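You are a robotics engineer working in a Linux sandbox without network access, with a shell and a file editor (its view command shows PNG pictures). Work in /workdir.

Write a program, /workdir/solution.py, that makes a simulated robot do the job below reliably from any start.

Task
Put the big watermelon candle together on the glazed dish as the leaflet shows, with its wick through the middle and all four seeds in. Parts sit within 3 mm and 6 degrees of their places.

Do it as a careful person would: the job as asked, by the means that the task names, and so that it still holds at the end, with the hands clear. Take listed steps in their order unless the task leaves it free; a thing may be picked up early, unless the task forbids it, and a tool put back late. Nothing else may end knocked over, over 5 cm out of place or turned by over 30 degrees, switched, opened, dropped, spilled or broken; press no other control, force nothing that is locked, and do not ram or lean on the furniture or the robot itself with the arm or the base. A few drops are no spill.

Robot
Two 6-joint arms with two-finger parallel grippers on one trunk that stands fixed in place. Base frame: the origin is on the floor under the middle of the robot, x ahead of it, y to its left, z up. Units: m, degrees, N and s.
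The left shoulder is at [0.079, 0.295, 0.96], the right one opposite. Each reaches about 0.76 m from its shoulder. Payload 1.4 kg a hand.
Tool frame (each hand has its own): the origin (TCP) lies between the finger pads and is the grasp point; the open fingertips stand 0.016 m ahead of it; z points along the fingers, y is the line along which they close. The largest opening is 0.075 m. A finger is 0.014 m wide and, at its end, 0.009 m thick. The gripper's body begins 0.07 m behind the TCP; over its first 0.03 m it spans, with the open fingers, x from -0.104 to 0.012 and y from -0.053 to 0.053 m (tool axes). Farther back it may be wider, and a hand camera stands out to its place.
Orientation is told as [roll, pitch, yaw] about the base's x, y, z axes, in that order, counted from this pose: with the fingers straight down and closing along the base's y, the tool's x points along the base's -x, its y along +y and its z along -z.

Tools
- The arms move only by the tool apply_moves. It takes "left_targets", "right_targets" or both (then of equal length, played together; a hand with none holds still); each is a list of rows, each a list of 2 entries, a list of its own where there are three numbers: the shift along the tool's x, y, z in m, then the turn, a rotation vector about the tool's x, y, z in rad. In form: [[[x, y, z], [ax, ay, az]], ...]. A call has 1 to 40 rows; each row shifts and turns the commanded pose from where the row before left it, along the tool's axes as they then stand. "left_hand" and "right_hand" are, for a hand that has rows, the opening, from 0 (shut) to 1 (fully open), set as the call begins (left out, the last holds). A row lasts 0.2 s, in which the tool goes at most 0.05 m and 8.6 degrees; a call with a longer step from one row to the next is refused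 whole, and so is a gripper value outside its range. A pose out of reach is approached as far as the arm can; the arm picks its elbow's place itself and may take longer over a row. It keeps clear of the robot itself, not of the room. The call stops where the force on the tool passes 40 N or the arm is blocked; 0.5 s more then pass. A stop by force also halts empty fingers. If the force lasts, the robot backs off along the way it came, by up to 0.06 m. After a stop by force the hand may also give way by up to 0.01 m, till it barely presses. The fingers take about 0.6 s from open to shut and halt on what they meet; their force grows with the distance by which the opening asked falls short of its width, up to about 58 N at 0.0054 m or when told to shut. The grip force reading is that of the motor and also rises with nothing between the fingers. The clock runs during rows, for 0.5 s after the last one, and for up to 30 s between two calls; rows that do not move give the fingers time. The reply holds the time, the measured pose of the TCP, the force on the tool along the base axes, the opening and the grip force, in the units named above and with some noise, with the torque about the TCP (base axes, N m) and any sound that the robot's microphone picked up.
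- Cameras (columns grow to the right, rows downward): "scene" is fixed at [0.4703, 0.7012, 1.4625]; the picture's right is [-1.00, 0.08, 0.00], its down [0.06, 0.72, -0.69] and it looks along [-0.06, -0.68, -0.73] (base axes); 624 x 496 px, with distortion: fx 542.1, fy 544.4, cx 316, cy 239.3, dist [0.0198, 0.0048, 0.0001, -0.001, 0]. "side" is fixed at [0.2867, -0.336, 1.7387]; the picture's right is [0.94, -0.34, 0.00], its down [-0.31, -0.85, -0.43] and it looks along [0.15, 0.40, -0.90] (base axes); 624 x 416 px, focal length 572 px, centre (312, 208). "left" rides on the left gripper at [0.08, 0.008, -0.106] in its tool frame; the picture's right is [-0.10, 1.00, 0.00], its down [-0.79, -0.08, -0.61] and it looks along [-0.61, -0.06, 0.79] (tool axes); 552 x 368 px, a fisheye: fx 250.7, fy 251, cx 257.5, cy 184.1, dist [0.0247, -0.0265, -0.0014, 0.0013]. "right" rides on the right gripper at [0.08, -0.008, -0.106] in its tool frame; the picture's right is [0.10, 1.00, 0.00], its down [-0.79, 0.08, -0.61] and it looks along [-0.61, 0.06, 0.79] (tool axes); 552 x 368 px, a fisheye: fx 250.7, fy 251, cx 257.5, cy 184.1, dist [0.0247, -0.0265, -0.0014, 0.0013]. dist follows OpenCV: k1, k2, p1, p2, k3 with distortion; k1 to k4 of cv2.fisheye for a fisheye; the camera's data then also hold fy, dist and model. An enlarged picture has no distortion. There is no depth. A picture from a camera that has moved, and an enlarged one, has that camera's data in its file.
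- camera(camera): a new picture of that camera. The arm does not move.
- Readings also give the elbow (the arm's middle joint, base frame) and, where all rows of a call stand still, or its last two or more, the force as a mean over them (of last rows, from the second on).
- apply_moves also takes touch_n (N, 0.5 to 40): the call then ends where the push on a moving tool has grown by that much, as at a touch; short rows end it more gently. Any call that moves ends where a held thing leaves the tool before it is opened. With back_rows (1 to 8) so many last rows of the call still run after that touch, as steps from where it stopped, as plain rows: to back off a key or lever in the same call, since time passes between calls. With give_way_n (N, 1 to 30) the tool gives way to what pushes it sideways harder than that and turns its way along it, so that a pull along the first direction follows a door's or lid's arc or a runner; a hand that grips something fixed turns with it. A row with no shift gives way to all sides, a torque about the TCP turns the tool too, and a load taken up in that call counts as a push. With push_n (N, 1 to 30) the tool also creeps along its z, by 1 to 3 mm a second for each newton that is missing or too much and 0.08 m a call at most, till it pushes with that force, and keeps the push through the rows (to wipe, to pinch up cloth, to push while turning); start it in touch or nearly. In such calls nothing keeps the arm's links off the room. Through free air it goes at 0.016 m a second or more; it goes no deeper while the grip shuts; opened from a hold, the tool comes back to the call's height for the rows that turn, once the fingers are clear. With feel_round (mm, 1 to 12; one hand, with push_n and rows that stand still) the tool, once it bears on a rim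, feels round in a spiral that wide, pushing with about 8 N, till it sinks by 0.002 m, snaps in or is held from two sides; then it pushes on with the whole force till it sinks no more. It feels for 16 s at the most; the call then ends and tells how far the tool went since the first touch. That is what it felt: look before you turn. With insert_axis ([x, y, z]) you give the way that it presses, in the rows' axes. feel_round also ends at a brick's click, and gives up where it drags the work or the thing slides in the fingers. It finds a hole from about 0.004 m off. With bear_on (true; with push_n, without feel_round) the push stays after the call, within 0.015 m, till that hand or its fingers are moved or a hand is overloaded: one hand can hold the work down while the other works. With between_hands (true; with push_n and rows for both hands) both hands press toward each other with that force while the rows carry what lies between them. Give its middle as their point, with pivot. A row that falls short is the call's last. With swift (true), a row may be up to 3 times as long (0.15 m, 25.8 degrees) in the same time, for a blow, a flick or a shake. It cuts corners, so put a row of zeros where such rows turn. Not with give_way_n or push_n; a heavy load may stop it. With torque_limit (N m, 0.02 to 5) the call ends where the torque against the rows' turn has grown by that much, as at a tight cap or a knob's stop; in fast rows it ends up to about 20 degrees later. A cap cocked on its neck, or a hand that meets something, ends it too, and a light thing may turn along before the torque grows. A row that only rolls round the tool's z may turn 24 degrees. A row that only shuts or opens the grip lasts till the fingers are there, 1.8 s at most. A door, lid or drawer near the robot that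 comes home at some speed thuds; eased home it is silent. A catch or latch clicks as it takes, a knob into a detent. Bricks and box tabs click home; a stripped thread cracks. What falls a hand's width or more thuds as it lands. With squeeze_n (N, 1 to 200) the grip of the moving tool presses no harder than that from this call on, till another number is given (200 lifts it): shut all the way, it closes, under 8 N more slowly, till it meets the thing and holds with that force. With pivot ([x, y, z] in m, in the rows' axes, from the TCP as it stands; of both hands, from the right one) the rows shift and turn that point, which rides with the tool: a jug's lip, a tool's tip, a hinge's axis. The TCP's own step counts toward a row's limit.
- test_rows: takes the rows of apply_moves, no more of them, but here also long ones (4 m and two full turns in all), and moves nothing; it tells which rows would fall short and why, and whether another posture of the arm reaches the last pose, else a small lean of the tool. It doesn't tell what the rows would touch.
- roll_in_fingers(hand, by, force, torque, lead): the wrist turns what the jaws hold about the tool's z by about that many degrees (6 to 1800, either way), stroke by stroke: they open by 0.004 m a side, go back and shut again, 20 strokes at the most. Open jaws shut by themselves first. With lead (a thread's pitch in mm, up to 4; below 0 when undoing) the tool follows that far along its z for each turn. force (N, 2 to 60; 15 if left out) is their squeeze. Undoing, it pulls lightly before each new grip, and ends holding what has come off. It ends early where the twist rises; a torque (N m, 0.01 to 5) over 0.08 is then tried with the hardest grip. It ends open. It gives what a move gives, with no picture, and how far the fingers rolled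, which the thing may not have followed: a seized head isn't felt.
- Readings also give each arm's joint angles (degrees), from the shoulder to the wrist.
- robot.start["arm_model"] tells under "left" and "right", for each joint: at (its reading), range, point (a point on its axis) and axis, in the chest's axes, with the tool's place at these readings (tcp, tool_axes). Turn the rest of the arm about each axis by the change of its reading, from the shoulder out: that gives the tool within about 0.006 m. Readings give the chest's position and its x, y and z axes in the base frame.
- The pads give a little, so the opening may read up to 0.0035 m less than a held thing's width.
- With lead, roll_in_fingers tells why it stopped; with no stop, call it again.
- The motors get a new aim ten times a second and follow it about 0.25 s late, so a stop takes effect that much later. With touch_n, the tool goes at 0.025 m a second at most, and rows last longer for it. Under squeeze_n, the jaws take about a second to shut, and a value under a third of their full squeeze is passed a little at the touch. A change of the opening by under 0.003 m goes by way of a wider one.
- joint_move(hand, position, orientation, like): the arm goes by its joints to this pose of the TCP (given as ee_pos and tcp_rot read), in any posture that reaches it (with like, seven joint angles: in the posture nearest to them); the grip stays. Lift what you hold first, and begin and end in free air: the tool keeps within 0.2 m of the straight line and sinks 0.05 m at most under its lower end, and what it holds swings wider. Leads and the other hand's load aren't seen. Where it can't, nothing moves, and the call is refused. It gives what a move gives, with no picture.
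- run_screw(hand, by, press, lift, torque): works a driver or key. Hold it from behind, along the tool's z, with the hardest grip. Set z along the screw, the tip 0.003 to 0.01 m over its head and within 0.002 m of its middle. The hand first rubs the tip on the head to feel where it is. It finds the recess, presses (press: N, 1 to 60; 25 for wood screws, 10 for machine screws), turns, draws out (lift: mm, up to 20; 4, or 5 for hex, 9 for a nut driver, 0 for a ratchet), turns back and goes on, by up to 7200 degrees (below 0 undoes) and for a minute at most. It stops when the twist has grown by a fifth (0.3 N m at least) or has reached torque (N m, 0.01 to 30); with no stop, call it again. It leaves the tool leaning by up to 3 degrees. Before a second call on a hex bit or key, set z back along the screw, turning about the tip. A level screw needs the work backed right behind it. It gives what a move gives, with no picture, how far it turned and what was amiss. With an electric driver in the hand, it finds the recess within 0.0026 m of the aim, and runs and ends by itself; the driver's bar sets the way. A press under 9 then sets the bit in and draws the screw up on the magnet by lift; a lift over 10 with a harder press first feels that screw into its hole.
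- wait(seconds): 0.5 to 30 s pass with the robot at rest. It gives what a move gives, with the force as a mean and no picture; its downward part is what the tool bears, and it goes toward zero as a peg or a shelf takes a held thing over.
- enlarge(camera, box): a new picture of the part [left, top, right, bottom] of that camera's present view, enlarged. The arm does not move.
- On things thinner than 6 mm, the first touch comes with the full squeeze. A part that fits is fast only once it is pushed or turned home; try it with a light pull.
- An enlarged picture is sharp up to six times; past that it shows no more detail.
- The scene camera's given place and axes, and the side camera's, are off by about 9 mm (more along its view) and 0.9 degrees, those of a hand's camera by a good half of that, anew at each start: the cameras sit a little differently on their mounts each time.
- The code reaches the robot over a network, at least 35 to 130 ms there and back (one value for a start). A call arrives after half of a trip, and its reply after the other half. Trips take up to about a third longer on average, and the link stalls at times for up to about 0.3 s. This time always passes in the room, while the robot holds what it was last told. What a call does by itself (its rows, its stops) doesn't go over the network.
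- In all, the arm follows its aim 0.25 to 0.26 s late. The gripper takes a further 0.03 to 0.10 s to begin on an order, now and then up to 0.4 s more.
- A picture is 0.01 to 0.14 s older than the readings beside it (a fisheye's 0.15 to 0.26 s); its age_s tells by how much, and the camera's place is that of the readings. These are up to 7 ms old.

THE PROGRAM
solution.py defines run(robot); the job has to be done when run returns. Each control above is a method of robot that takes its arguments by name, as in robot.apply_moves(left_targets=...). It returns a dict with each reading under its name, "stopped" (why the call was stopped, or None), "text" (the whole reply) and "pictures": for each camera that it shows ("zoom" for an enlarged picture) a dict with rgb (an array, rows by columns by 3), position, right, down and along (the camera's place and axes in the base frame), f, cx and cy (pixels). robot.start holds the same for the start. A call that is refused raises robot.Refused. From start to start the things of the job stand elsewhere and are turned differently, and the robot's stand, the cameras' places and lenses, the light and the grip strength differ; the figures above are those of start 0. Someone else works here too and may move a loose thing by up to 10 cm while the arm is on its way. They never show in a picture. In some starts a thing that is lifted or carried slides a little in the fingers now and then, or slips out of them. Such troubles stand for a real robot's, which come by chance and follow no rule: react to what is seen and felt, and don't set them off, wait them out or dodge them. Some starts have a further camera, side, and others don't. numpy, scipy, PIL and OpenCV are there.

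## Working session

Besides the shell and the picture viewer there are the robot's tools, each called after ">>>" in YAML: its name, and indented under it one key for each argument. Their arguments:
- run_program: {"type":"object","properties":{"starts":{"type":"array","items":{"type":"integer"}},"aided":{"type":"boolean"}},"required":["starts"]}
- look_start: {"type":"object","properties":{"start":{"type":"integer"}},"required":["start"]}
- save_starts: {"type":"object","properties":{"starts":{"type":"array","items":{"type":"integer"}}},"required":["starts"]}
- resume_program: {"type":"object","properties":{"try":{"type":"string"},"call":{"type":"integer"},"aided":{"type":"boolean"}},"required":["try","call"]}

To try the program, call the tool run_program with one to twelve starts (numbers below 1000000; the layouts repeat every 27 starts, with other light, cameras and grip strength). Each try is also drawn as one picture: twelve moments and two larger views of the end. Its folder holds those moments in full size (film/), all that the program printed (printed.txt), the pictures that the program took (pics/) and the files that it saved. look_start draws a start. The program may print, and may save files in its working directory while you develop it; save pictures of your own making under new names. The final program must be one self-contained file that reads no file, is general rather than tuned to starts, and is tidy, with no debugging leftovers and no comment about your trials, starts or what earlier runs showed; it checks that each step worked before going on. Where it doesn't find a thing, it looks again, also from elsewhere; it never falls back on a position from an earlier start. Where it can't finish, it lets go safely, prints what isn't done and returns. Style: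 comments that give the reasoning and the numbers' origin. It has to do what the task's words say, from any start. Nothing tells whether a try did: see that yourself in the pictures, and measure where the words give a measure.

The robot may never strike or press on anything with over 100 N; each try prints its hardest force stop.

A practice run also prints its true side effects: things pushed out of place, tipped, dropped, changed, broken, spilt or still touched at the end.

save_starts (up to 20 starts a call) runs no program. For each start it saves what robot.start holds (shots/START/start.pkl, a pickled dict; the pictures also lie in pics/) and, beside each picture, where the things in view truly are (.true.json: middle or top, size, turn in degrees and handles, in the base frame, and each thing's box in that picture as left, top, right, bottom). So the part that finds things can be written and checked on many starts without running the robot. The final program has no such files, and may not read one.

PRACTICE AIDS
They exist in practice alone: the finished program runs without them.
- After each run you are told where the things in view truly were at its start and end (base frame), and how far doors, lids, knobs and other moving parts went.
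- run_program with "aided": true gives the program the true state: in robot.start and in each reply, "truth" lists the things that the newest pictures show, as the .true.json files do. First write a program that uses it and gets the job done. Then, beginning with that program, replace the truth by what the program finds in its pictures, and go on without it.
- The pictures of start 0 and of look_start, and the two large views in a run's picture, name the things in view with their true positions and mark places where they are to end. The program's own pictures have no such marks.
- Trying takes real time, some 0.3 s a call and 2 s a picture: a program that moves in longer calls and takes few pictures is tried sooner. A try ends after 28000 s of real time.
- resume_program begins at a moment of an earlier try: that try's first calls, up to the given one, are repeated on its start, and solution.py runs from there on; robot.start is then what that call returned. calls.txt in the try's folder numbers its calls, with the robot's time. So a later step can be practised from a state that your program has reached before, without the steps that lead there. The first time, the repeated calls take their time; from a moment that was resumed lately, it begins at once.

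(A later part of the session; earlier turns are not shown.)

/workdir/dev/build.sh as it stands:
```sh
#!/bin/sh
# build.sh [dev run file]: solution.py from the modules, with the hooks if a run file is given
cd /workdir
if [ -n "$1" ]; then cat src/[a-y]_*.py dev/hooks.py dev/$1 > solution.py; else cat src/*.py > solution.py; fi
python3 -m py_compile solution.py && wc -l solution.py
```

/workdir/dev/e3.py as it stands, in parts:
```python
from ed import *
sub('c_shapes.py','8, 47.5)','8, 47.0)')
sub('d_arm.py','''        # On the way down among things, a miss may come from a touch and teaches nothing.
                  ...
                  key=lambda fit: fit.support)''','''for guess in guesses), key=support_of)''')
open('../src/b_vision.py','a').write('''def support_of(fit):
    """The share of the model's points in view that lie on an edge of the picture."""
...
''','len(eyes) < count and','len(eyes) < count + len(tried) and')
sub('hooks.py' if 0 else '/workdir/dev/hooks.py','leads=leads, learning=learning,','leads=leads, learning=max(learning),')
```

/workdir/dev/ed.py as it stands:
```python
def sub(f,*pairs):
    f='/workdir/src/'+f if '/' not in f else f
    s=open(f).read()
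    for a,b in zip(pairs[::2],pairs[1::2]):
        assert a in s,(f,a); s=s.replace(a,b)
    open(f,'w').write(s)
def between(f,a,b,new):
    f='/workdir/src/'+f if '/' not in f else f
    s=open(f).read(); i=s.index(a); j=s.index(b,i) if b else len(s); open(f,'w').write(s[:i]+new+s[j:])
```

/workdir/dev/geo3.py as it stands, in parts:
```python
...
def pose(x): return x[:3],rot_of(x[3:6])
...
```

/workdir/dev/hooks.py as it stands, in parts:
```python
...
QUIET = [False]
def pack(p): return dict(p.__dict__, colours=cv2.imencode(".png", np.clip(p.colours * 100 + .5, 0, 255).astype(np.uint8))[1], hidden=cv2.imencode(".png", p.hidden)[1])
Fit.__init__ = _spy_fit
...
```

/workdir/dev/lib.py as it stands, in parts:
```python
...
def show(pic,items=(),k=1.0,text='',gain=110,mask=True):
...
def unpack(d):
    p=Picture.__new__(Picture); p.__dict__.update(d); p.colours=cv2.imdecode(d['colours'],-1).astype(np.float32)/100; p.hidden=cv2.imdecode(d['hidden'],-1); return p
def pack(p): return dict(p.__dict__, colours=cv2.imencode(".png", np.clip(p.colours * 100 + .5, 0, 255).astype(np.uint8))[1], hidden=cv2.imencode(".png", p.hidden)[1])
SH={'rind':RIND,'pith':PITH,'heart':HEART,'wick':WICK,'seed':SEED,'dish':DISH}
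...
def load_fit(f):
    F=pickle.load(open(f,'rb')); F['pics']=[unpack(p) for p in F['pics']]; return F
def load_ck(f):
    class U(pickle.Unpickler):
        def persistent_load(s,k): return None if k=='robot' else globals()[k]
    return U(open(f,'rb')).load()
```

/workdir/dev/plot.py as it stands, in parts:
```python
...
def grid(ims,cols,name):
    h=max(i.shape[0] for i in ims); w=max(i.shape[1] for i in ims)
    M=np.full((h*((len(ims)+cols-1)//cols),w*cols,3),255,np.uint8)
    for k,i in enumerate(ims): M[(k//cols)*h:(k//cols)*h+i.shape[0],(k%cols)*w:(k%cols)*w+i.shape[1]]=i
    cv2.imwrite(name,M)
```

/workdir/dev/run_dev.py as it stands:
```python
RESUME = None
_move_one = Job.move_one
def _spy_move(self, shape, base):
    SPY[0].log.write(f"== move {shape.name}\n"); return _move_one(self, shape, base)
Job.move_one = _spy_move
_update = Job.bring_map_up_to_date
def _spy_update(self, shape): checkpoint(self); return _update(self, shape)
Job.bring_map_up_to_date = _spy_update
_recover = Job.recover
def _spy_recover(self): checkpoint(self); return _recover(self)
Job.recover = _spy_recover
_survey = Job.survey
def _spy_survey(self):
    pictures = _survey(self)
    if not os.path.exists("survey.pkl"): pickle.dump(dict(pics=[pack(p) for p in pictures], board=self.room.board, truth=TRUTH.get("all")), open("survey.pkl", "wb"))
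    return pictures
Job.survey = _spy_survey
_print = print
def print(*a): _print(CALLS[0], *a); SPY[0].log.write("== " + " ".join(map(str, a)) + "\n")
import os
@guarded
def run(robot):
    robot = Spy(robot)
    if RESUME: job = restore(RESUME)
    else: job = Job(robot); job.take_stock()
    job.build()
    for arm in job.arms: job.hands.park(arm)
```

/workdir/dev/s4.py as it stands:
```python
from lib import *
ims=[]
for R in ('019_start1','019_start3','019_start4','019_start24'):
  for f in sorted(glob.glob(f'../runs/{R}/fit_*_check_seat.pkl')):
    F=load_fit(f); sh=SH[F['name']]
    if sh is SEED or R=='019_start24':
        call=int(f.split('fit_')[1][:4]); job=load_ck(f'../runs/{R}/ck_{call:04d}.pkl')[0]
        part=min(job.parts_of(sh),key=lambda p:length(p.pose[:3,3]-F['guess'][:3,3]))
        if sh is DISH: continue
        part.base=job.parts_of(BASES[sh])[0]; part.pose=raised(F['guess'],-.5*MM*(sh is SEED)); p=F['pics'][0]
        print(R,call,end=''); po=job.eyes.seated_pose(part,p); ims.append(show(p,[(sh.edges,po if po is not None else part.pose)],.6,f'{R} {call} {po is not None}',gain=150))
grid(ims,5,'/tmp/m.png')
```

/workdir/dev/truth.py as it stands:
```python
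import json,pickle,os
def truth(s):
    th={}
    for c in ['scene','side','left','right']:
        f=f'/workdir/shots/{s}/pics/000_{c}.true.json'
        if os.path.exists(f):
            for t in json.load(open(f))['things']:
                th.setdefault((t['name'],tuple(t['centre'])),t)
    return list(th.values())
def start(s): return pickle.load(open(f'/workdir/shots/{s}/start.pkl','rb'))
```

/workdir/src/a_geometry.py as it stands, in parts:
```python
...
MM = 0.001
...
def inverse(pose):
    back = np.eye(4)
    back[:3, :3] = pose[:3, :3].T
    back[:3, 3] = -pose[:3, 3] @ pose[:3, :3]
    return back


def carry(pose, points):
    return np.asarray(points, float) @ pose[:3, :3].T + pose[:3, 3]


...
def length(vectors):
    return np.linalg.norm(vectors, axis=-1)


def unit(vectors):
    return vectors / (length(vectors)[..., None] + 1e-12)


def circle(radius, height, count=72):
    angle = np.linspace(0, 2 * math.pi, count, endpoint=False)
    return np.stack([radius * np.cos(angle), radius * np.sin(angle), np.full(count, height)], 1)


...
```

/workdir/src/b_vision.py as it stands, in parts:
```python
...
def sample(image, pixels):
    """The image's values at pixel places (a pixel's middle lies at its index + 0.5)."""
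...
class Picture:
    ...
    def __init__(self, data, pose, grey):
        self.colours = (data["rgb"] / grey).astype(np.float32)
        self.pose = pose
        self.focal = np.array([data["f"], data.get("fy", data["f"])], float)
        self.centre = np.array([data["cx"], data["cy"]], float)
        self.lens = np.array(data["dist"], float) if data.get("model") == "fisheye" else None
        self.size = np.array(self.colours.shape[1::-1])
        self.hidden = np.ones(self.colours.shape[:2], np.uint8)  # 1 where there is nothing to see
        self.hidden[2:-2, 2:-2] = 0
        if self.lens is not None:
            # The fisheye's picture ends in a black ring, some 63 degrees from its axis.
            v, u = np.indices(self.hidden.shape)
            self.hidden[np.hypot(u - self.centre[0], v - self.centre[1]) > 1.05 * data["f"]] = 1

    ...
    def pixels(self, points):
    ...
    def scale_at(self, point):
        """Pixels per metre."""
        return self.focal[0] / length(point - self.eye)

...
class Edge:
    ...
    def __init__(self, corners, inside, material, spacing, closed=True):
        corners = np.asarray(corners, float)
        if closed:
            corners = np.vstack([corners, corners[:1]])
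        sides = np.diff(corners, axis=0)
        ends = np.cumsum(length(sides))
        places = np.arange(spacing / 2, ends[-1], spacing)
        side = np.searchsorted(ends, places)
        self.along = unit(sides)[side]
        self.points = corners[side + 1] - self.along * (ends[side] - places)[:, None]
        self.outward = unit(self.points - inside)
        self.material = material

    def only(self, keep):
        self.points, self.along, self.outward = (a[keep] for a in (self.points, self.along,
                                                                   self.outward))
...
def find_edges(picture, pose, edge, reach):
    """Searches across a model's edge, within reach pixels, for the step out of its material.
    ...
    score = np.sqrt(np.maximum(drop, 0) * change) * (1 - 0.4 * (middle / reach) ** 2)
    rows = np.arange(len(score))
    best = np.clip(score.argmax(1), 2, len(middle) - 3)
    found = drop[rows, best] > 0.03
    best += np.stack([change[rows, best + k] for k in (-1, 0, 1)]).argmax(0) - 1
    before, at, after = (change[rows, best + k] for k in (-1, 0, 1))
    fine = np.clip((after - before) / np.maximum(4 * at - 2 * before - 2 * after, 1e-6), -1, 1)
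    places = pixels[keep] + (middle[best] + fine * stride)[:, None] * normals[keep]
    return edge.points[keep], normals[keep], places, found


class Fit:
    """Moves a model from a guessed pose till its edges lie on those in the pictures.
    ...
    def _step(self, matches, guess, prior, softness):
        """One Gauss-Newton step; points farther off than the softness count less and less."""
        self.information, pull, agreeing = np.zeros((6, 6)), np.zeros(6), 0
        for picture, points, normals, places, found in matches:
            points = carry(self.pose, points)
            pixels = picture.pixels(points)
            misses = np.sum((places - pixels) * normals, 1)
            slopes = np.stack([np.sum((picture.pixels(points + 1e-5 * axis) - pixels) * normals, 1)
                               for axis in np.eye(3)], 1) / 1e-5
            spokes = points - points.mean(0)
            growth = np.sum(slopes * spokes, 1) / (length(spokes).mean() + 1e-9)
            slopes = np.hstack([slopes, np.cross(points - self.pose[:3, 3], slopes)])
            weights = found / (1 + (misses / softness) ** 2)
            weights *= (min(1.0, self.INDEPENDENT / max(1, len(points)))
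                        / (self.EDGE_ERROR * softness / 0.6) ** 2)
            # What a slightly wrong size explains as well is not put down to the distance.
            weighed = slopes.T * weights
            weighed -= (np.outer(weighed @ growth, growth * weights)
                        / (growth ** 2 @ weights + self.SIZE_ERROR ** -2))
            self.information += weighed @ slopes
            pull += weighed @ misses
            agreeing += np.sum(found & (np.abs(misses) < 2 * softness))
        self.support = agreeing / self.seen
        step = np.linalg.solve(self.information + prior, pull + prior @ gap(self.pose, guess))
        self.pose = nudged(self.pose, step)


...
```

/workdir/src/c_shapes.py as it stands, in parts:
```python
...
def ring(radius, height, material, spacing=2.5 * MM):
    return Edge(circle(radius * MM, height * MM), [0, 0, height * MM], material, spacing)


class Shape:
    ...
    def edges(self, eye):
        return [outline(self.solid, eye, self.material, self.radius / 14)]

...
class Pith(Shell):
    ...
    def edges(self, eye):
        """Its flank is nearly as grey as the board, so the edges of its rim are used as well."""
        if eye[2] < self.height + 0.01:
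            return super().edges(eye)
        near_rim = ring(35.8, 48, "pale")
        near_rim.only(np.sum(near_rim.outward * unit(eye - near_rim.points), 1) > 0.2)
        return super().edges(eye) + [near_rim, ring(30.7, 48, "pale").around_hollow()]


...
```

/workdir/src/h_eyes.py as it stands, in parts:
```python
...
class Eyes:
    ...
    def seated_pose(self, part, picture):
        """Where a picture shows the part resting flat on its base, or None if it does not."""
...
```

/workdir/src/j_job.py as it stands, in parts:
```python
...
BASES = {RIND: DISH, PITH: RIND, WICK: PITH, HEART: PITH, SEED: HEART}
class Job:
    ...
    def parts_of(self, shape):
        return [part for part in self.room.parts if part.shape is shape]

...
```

View /tmp/m.png

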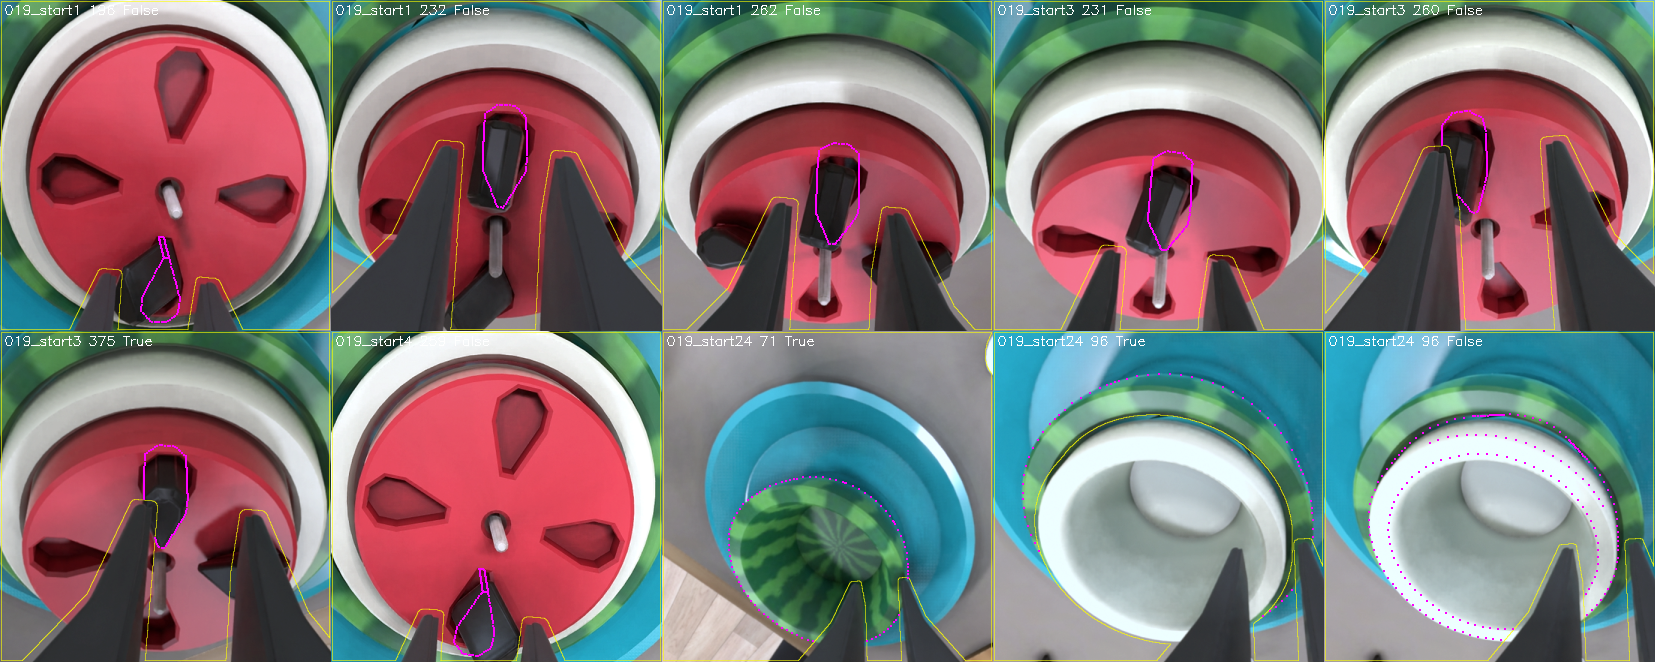

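```bash
cd /workdir/dev; cat > /tmp/e.py <<'EOF'
import sys; sys.path.insert(0,'/workdir/dev')
from ed import *
sub('b_vision.py',
'''        self.material = material

    def only''','''        self.material = material
        self.faint = False  # if so, it is not held against the model where it does not show

    def only''',
'''    return edge.points[keep], normals[keep], places, found
''','''    counts = found | (not edge.faint)
    return edge.points[keep][counts], normals[keep][counts], places[counts], found[counts]
''')
sub('c_shapes.py','''        near_rim.only(np.sum(near_rim.outward * unit(eye - near_rim.points), 1) > 0.2)
''','''        near_rim.only(np.sum(near_rim.outward * unit(eye - near_rim.points), 1) > 0.2)
        near_rim.faint = True  # in strong light both the rim and the flank are plain white
''')
EOF
python3 /tmp/e.py; OMP_NUM_THREADS=1 python3 s4.py | tail -3; ./build.sh run_dev.py
```

```text
019_start24 71  rind 0.93 [ 1.45 -0.84 -0.02  0.06  0.18  0.  ] [ 1.46 -0.86]
019_start24 96  rind 0.88 [-1.14 -1.22  0.02 -0.23  0.06  0.  ] [ 1.77 -1.  ]
019_start24 96  pith 0.62 [ 0.72 -0.12 -0.02  0.28  0.23  0.  ] [ 2.78 -1.3 ]
2234 solution.py
```

```bash
cd /workdir/dev; cat >> lib.py <<'EOF'
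def agree(pic,edges,pose,k=1.5,text='',gain=130):
    """green: agreeing, red: not, with the found place in blue"""
    im=show(pic,(),k,text,gain); scale=pic.scale_at(pose[:3,3]); px=max(2.5,.55*MM*scale)
    for e in edges(carry(inverse(pose),pic.eye)):
        if not len(e.points): continue
        pts,n,pl,fd=find_edges(pic,pose,e,px); uv=pic.pixels(carry(pose,pts))
        for u,nn,p,f in zip(uv,n,pl,fd):
            ok=f and abs((p-u)@nn)<.48*px
            cv2.circle(im,tuple((u*k).astype(int).tolist()),1,(0,255,0) if ok else (0,0,255),-1)
            if f and not ok: cv2.circle(im,tuple((p*k).astype(int).tolist()),1,(255,0,0),-1)
    return im
EOF
cat > s5.py <<'EOF'
from lib import *
ims=[]
last=[]
fi=Fit.__init__
def spy(s,p,e,g,sp,r): fi(s,p,e,g,sp,r); last[:]=[p[0],e,s]
Fit.__init__=spy
for R in ('019_start1','019_start3','019_start4','019_start24'):
  for f in sorted(glob.glob(f'../runs/{R}/fit_*pith_check_seat.pkl'))[:1]:
        F=load_fit(f); sh=SH[F['name']]
        call=int(f.split('fit_')[1][:4]); job=load_ck(f'../runs/{R}/ck_{call:04d}.pkl')[0]
        part=job.parts_of(sh)[0]
        part.base=job.parts_of(BASES[sh])[0]; part.pose=F['guess']; p=F['pics'][0]
        print(R,call,end=''); po=job.eyes.seated_pose(part,p); ims.append(agree(last[0],last[1],last[2].pose,1.4))
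grid(ims,2,'/tmp/m.png')
EOF
OMP_NUM_THREADS=1 python3 s5.py
```

```text
019_start1 101  pith 0.83 [ 0.67 -0.67 -0.06  0.1   0.08 -0.  ] [ 1.23 -1.07]
019_start3 99  pith 0.87 [-0.01 -0.8  -0.06  0.09  0.05 -0.  ] [ 0.48 -1.3 ]
019_start4 161  pith 0.96 [-0.26 -0.27 -0.04  0.1  -0.09 -0.  ] [-0.84 -2.14]
019_start24 96  pith 0.62 [ 0.72 -0.12 -0.02  0.28  0.23  0.  ] [ 2.78 -1.3 ]
```

View /tmp/m.png

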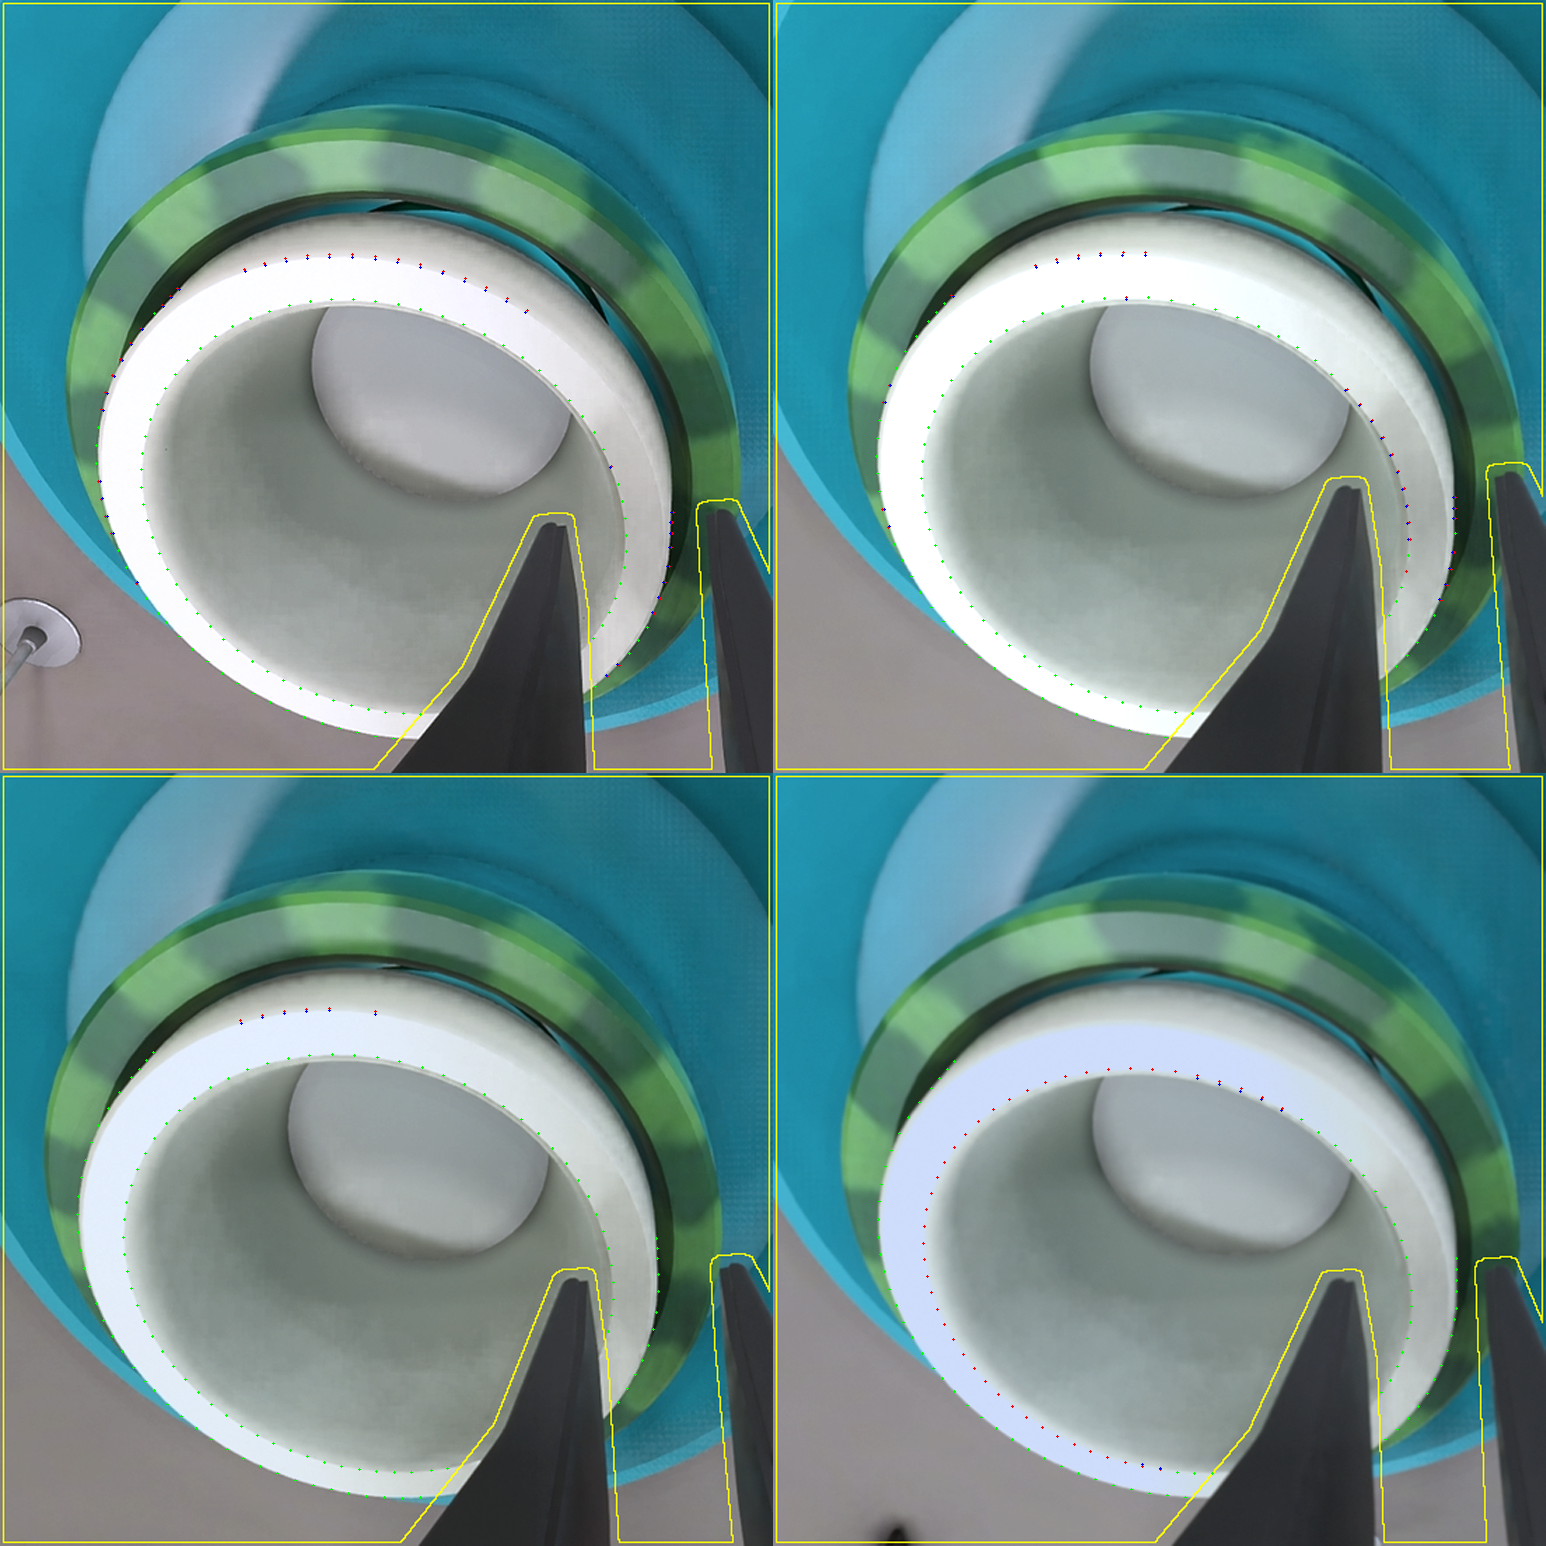

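```bash
cd /workdir/dev; cat > /tmp/e.py <<'EOF'
import sys; sys.path.insert(0,'/workdir/dev')
from ed import *
sub('b_vision.py',
'''        self.faint = False  # if so, it is not held against the model where it does not show
''','',
'''    counts = found | (not edge.faint)
''','''    # Where both sides of an edge are burnt out to white, its absence says nothing.
    counts = found | (sample(picture.burnt, pixels[keep] + normals[keep]) == 0)
''',
'''        self.pose = pose
        self.focal''','''        self.burnt = (data["rgb"][..., 1] > 245).astype(np.uint8)
        self.pose = pose
        self.focal''')
sub('c_shapes.py','''        near_rim.faint = True  # in strong light both the rim and the flank are plain white
''','','ring(35.8, 48, "pale")','ring(35.5, 48, "pale")')
sub('/workdir/dev/lib.py',"p.hidden=cv2.imdecode(d['hidden'],-1); return p","p.hidden=cv2.imdecode(d['hidden'],-1); g=p.colours[...,1]; p.burnt=cv2.imdecode(d['burnt'],-1) if 'burnt' in d else (g>.96*g.max()).astype(np.uint8); return p",
 """hidden=cv2.imencode(".png", p.hidden)[1])""","""hidden=cv2.imencode(".png", p.hidden)[1], burnt=cv2.imencode(".png", p.burnt)[1])""")
sub('/workdir/dev/hooks.py',"""hidden=cv2.imencode(".png", p.hidden)[1])""","""hidden=cv2.imencode(".png", p.hidden)[1], burnt=cv2.imencode(".png", p.burnt)[1])""")
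EOF
python3 /tmp/e.py; OMP_NUM_THREADS=1 python3 s5.py | tail -4; ./build.sh run_dev.py
```

```text
019_start1 101  pith 0.73 [ 0.69 -0.67 -0.06  0.09 -0.04  0.  ] [ 1.26 -1.07]
019_start3 99  pith 0.69 [ 0.03 -0.79 -0.06  0.11 -0.07  0.  ] [ 0.52 -1.29]
019_start4 161  pith 0.90 [-0.22 -0.26 -0.04  0.11 -0.18 -0.  ] [-0.8  -2.13]
019_start24 96  pith 0.87 [ 0.68 -0.1  -0.02  0.33  0.3   0.  ] [ 2.74 -1.29]
2234 solution.py
```

View /tmp/m.png

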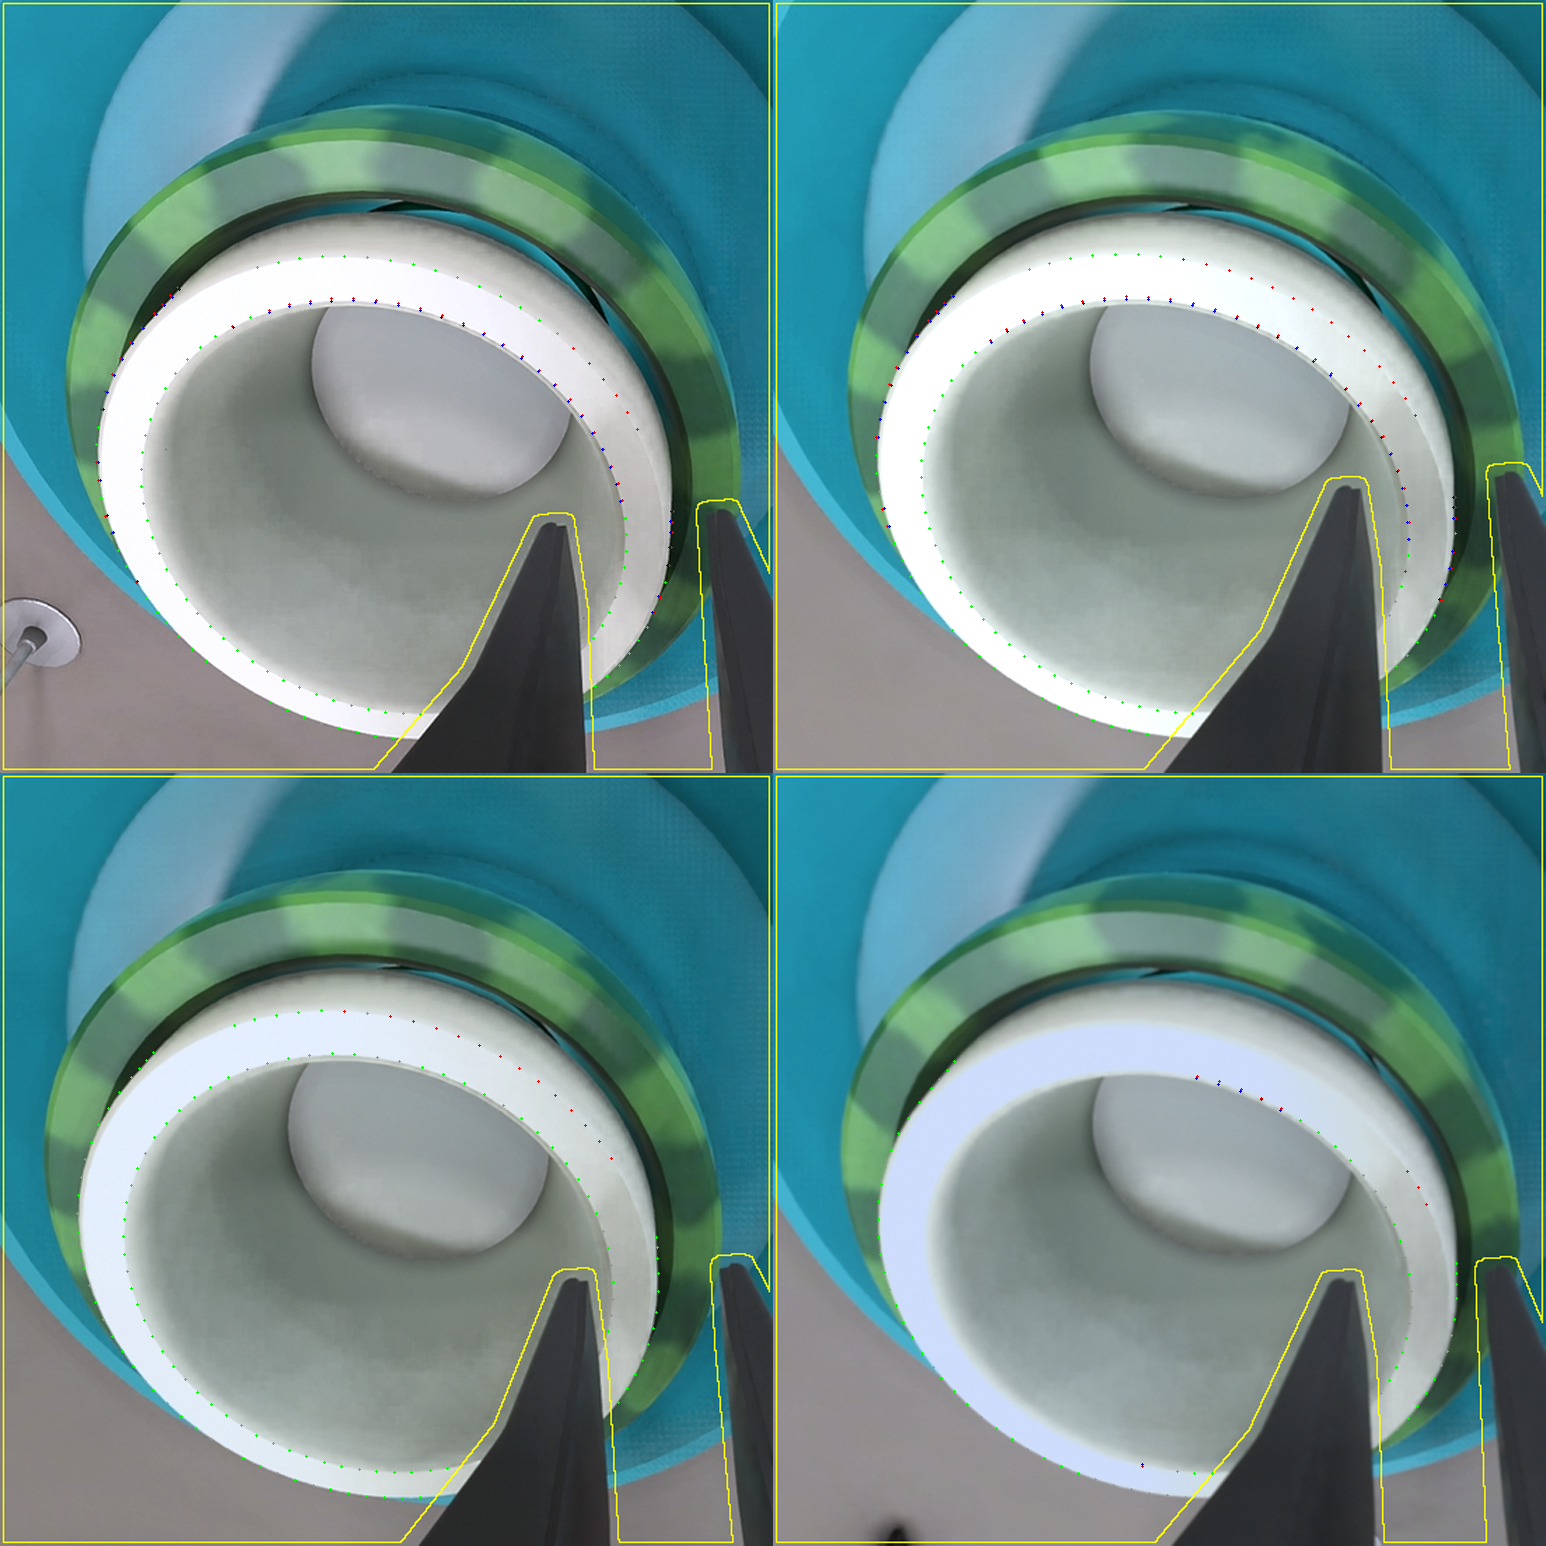

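```bash
cd /workdir/dev; cat > /tmp/e.py <<'EOF'
import sys; sys.path.insert(0,'/workdir/dev')
from ed import *
sub('b_vision.py',
'''            growth = np.sum(slopes * spokes, 1) / (length(spokes).mean() + 1e-9)
''','''            size = length(spokes).mean() + 1e-9
            growth = np.sum(slopes * spokes, 1) / size
''',
'''            agreeing += np.sum(found & (np.abs(misses) < 2 * softness))
''','''            # The big parts' edges are chamfered, and the light may pick out either side of that.
            chamfer = min(0.005 * size, 0.2 * MM) * picture.scale_at(points.mean(0))
            agreeing += np.sum(found & (np.abs(misses) < 2 * softness + chamfer))
''')
EOF
python3 /tmp/e.py; OMP_NUM_THREADS=1 python3 s5.py | tail -4;  OMP_NUM_THREADS=1 python3 s4.py | head -7; ./build.sh run_dev.py
```

```text
019_start1 101  pith 0.96 [ 0.69 -0.67 -0.06  0.09 -0.04  0.  ] [ 1.26 -1.07]
019_start3 99  pith 0.89 [ 0.03 -0.79 -0.06  0.11 -0.07  0.  ] [ 0.52 -1.29]
019_start4 161  pith 0.90 [-0.22 -0.26 -0.04  0.11 -0.18 -0.  ] [-0.8  -2.13]
019_start24 96  pith 0.94 [ 0.68 -0.1  -0.02  0.33  0.3   0.  ] [ 2.74 -1.29]
019_start1 196  seed 0.40 [-2.56  2.79 -0.01 -0.03  0.    0.71] [ 12.17 -13.49]
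019_start1 232  seed 0.51 [-0.08 -2.19  0.01  0.07 -0.07 -0.29] [-12.28   8.27]
019_start1 262  seed 0.52 [ 4.01  1.13  0.03  0.04  0.07 -3.76] [ -7.75 -14.04]
019_start3 231  seed 0.49 [3.48 1.22 0.03 0.02 0.02 1.8 ] [ -5.36 -15.55]
019_start3 260  seed 0.38 [ -1.91  -1.06  -0.01   0.03   0.02 -11.02] [ -9.47 -18.47]
019_start3 375  seed 0.87 [ 0.05  0.44  0.    0.02 -0.03 -0.5 ] [18.02 -9.34]
019_start4 259  seed 0.40 [ 4.48  0.07 -0.01  0.    0.01 -0.23] [-14.56   6.76]
2237 solution.py
```

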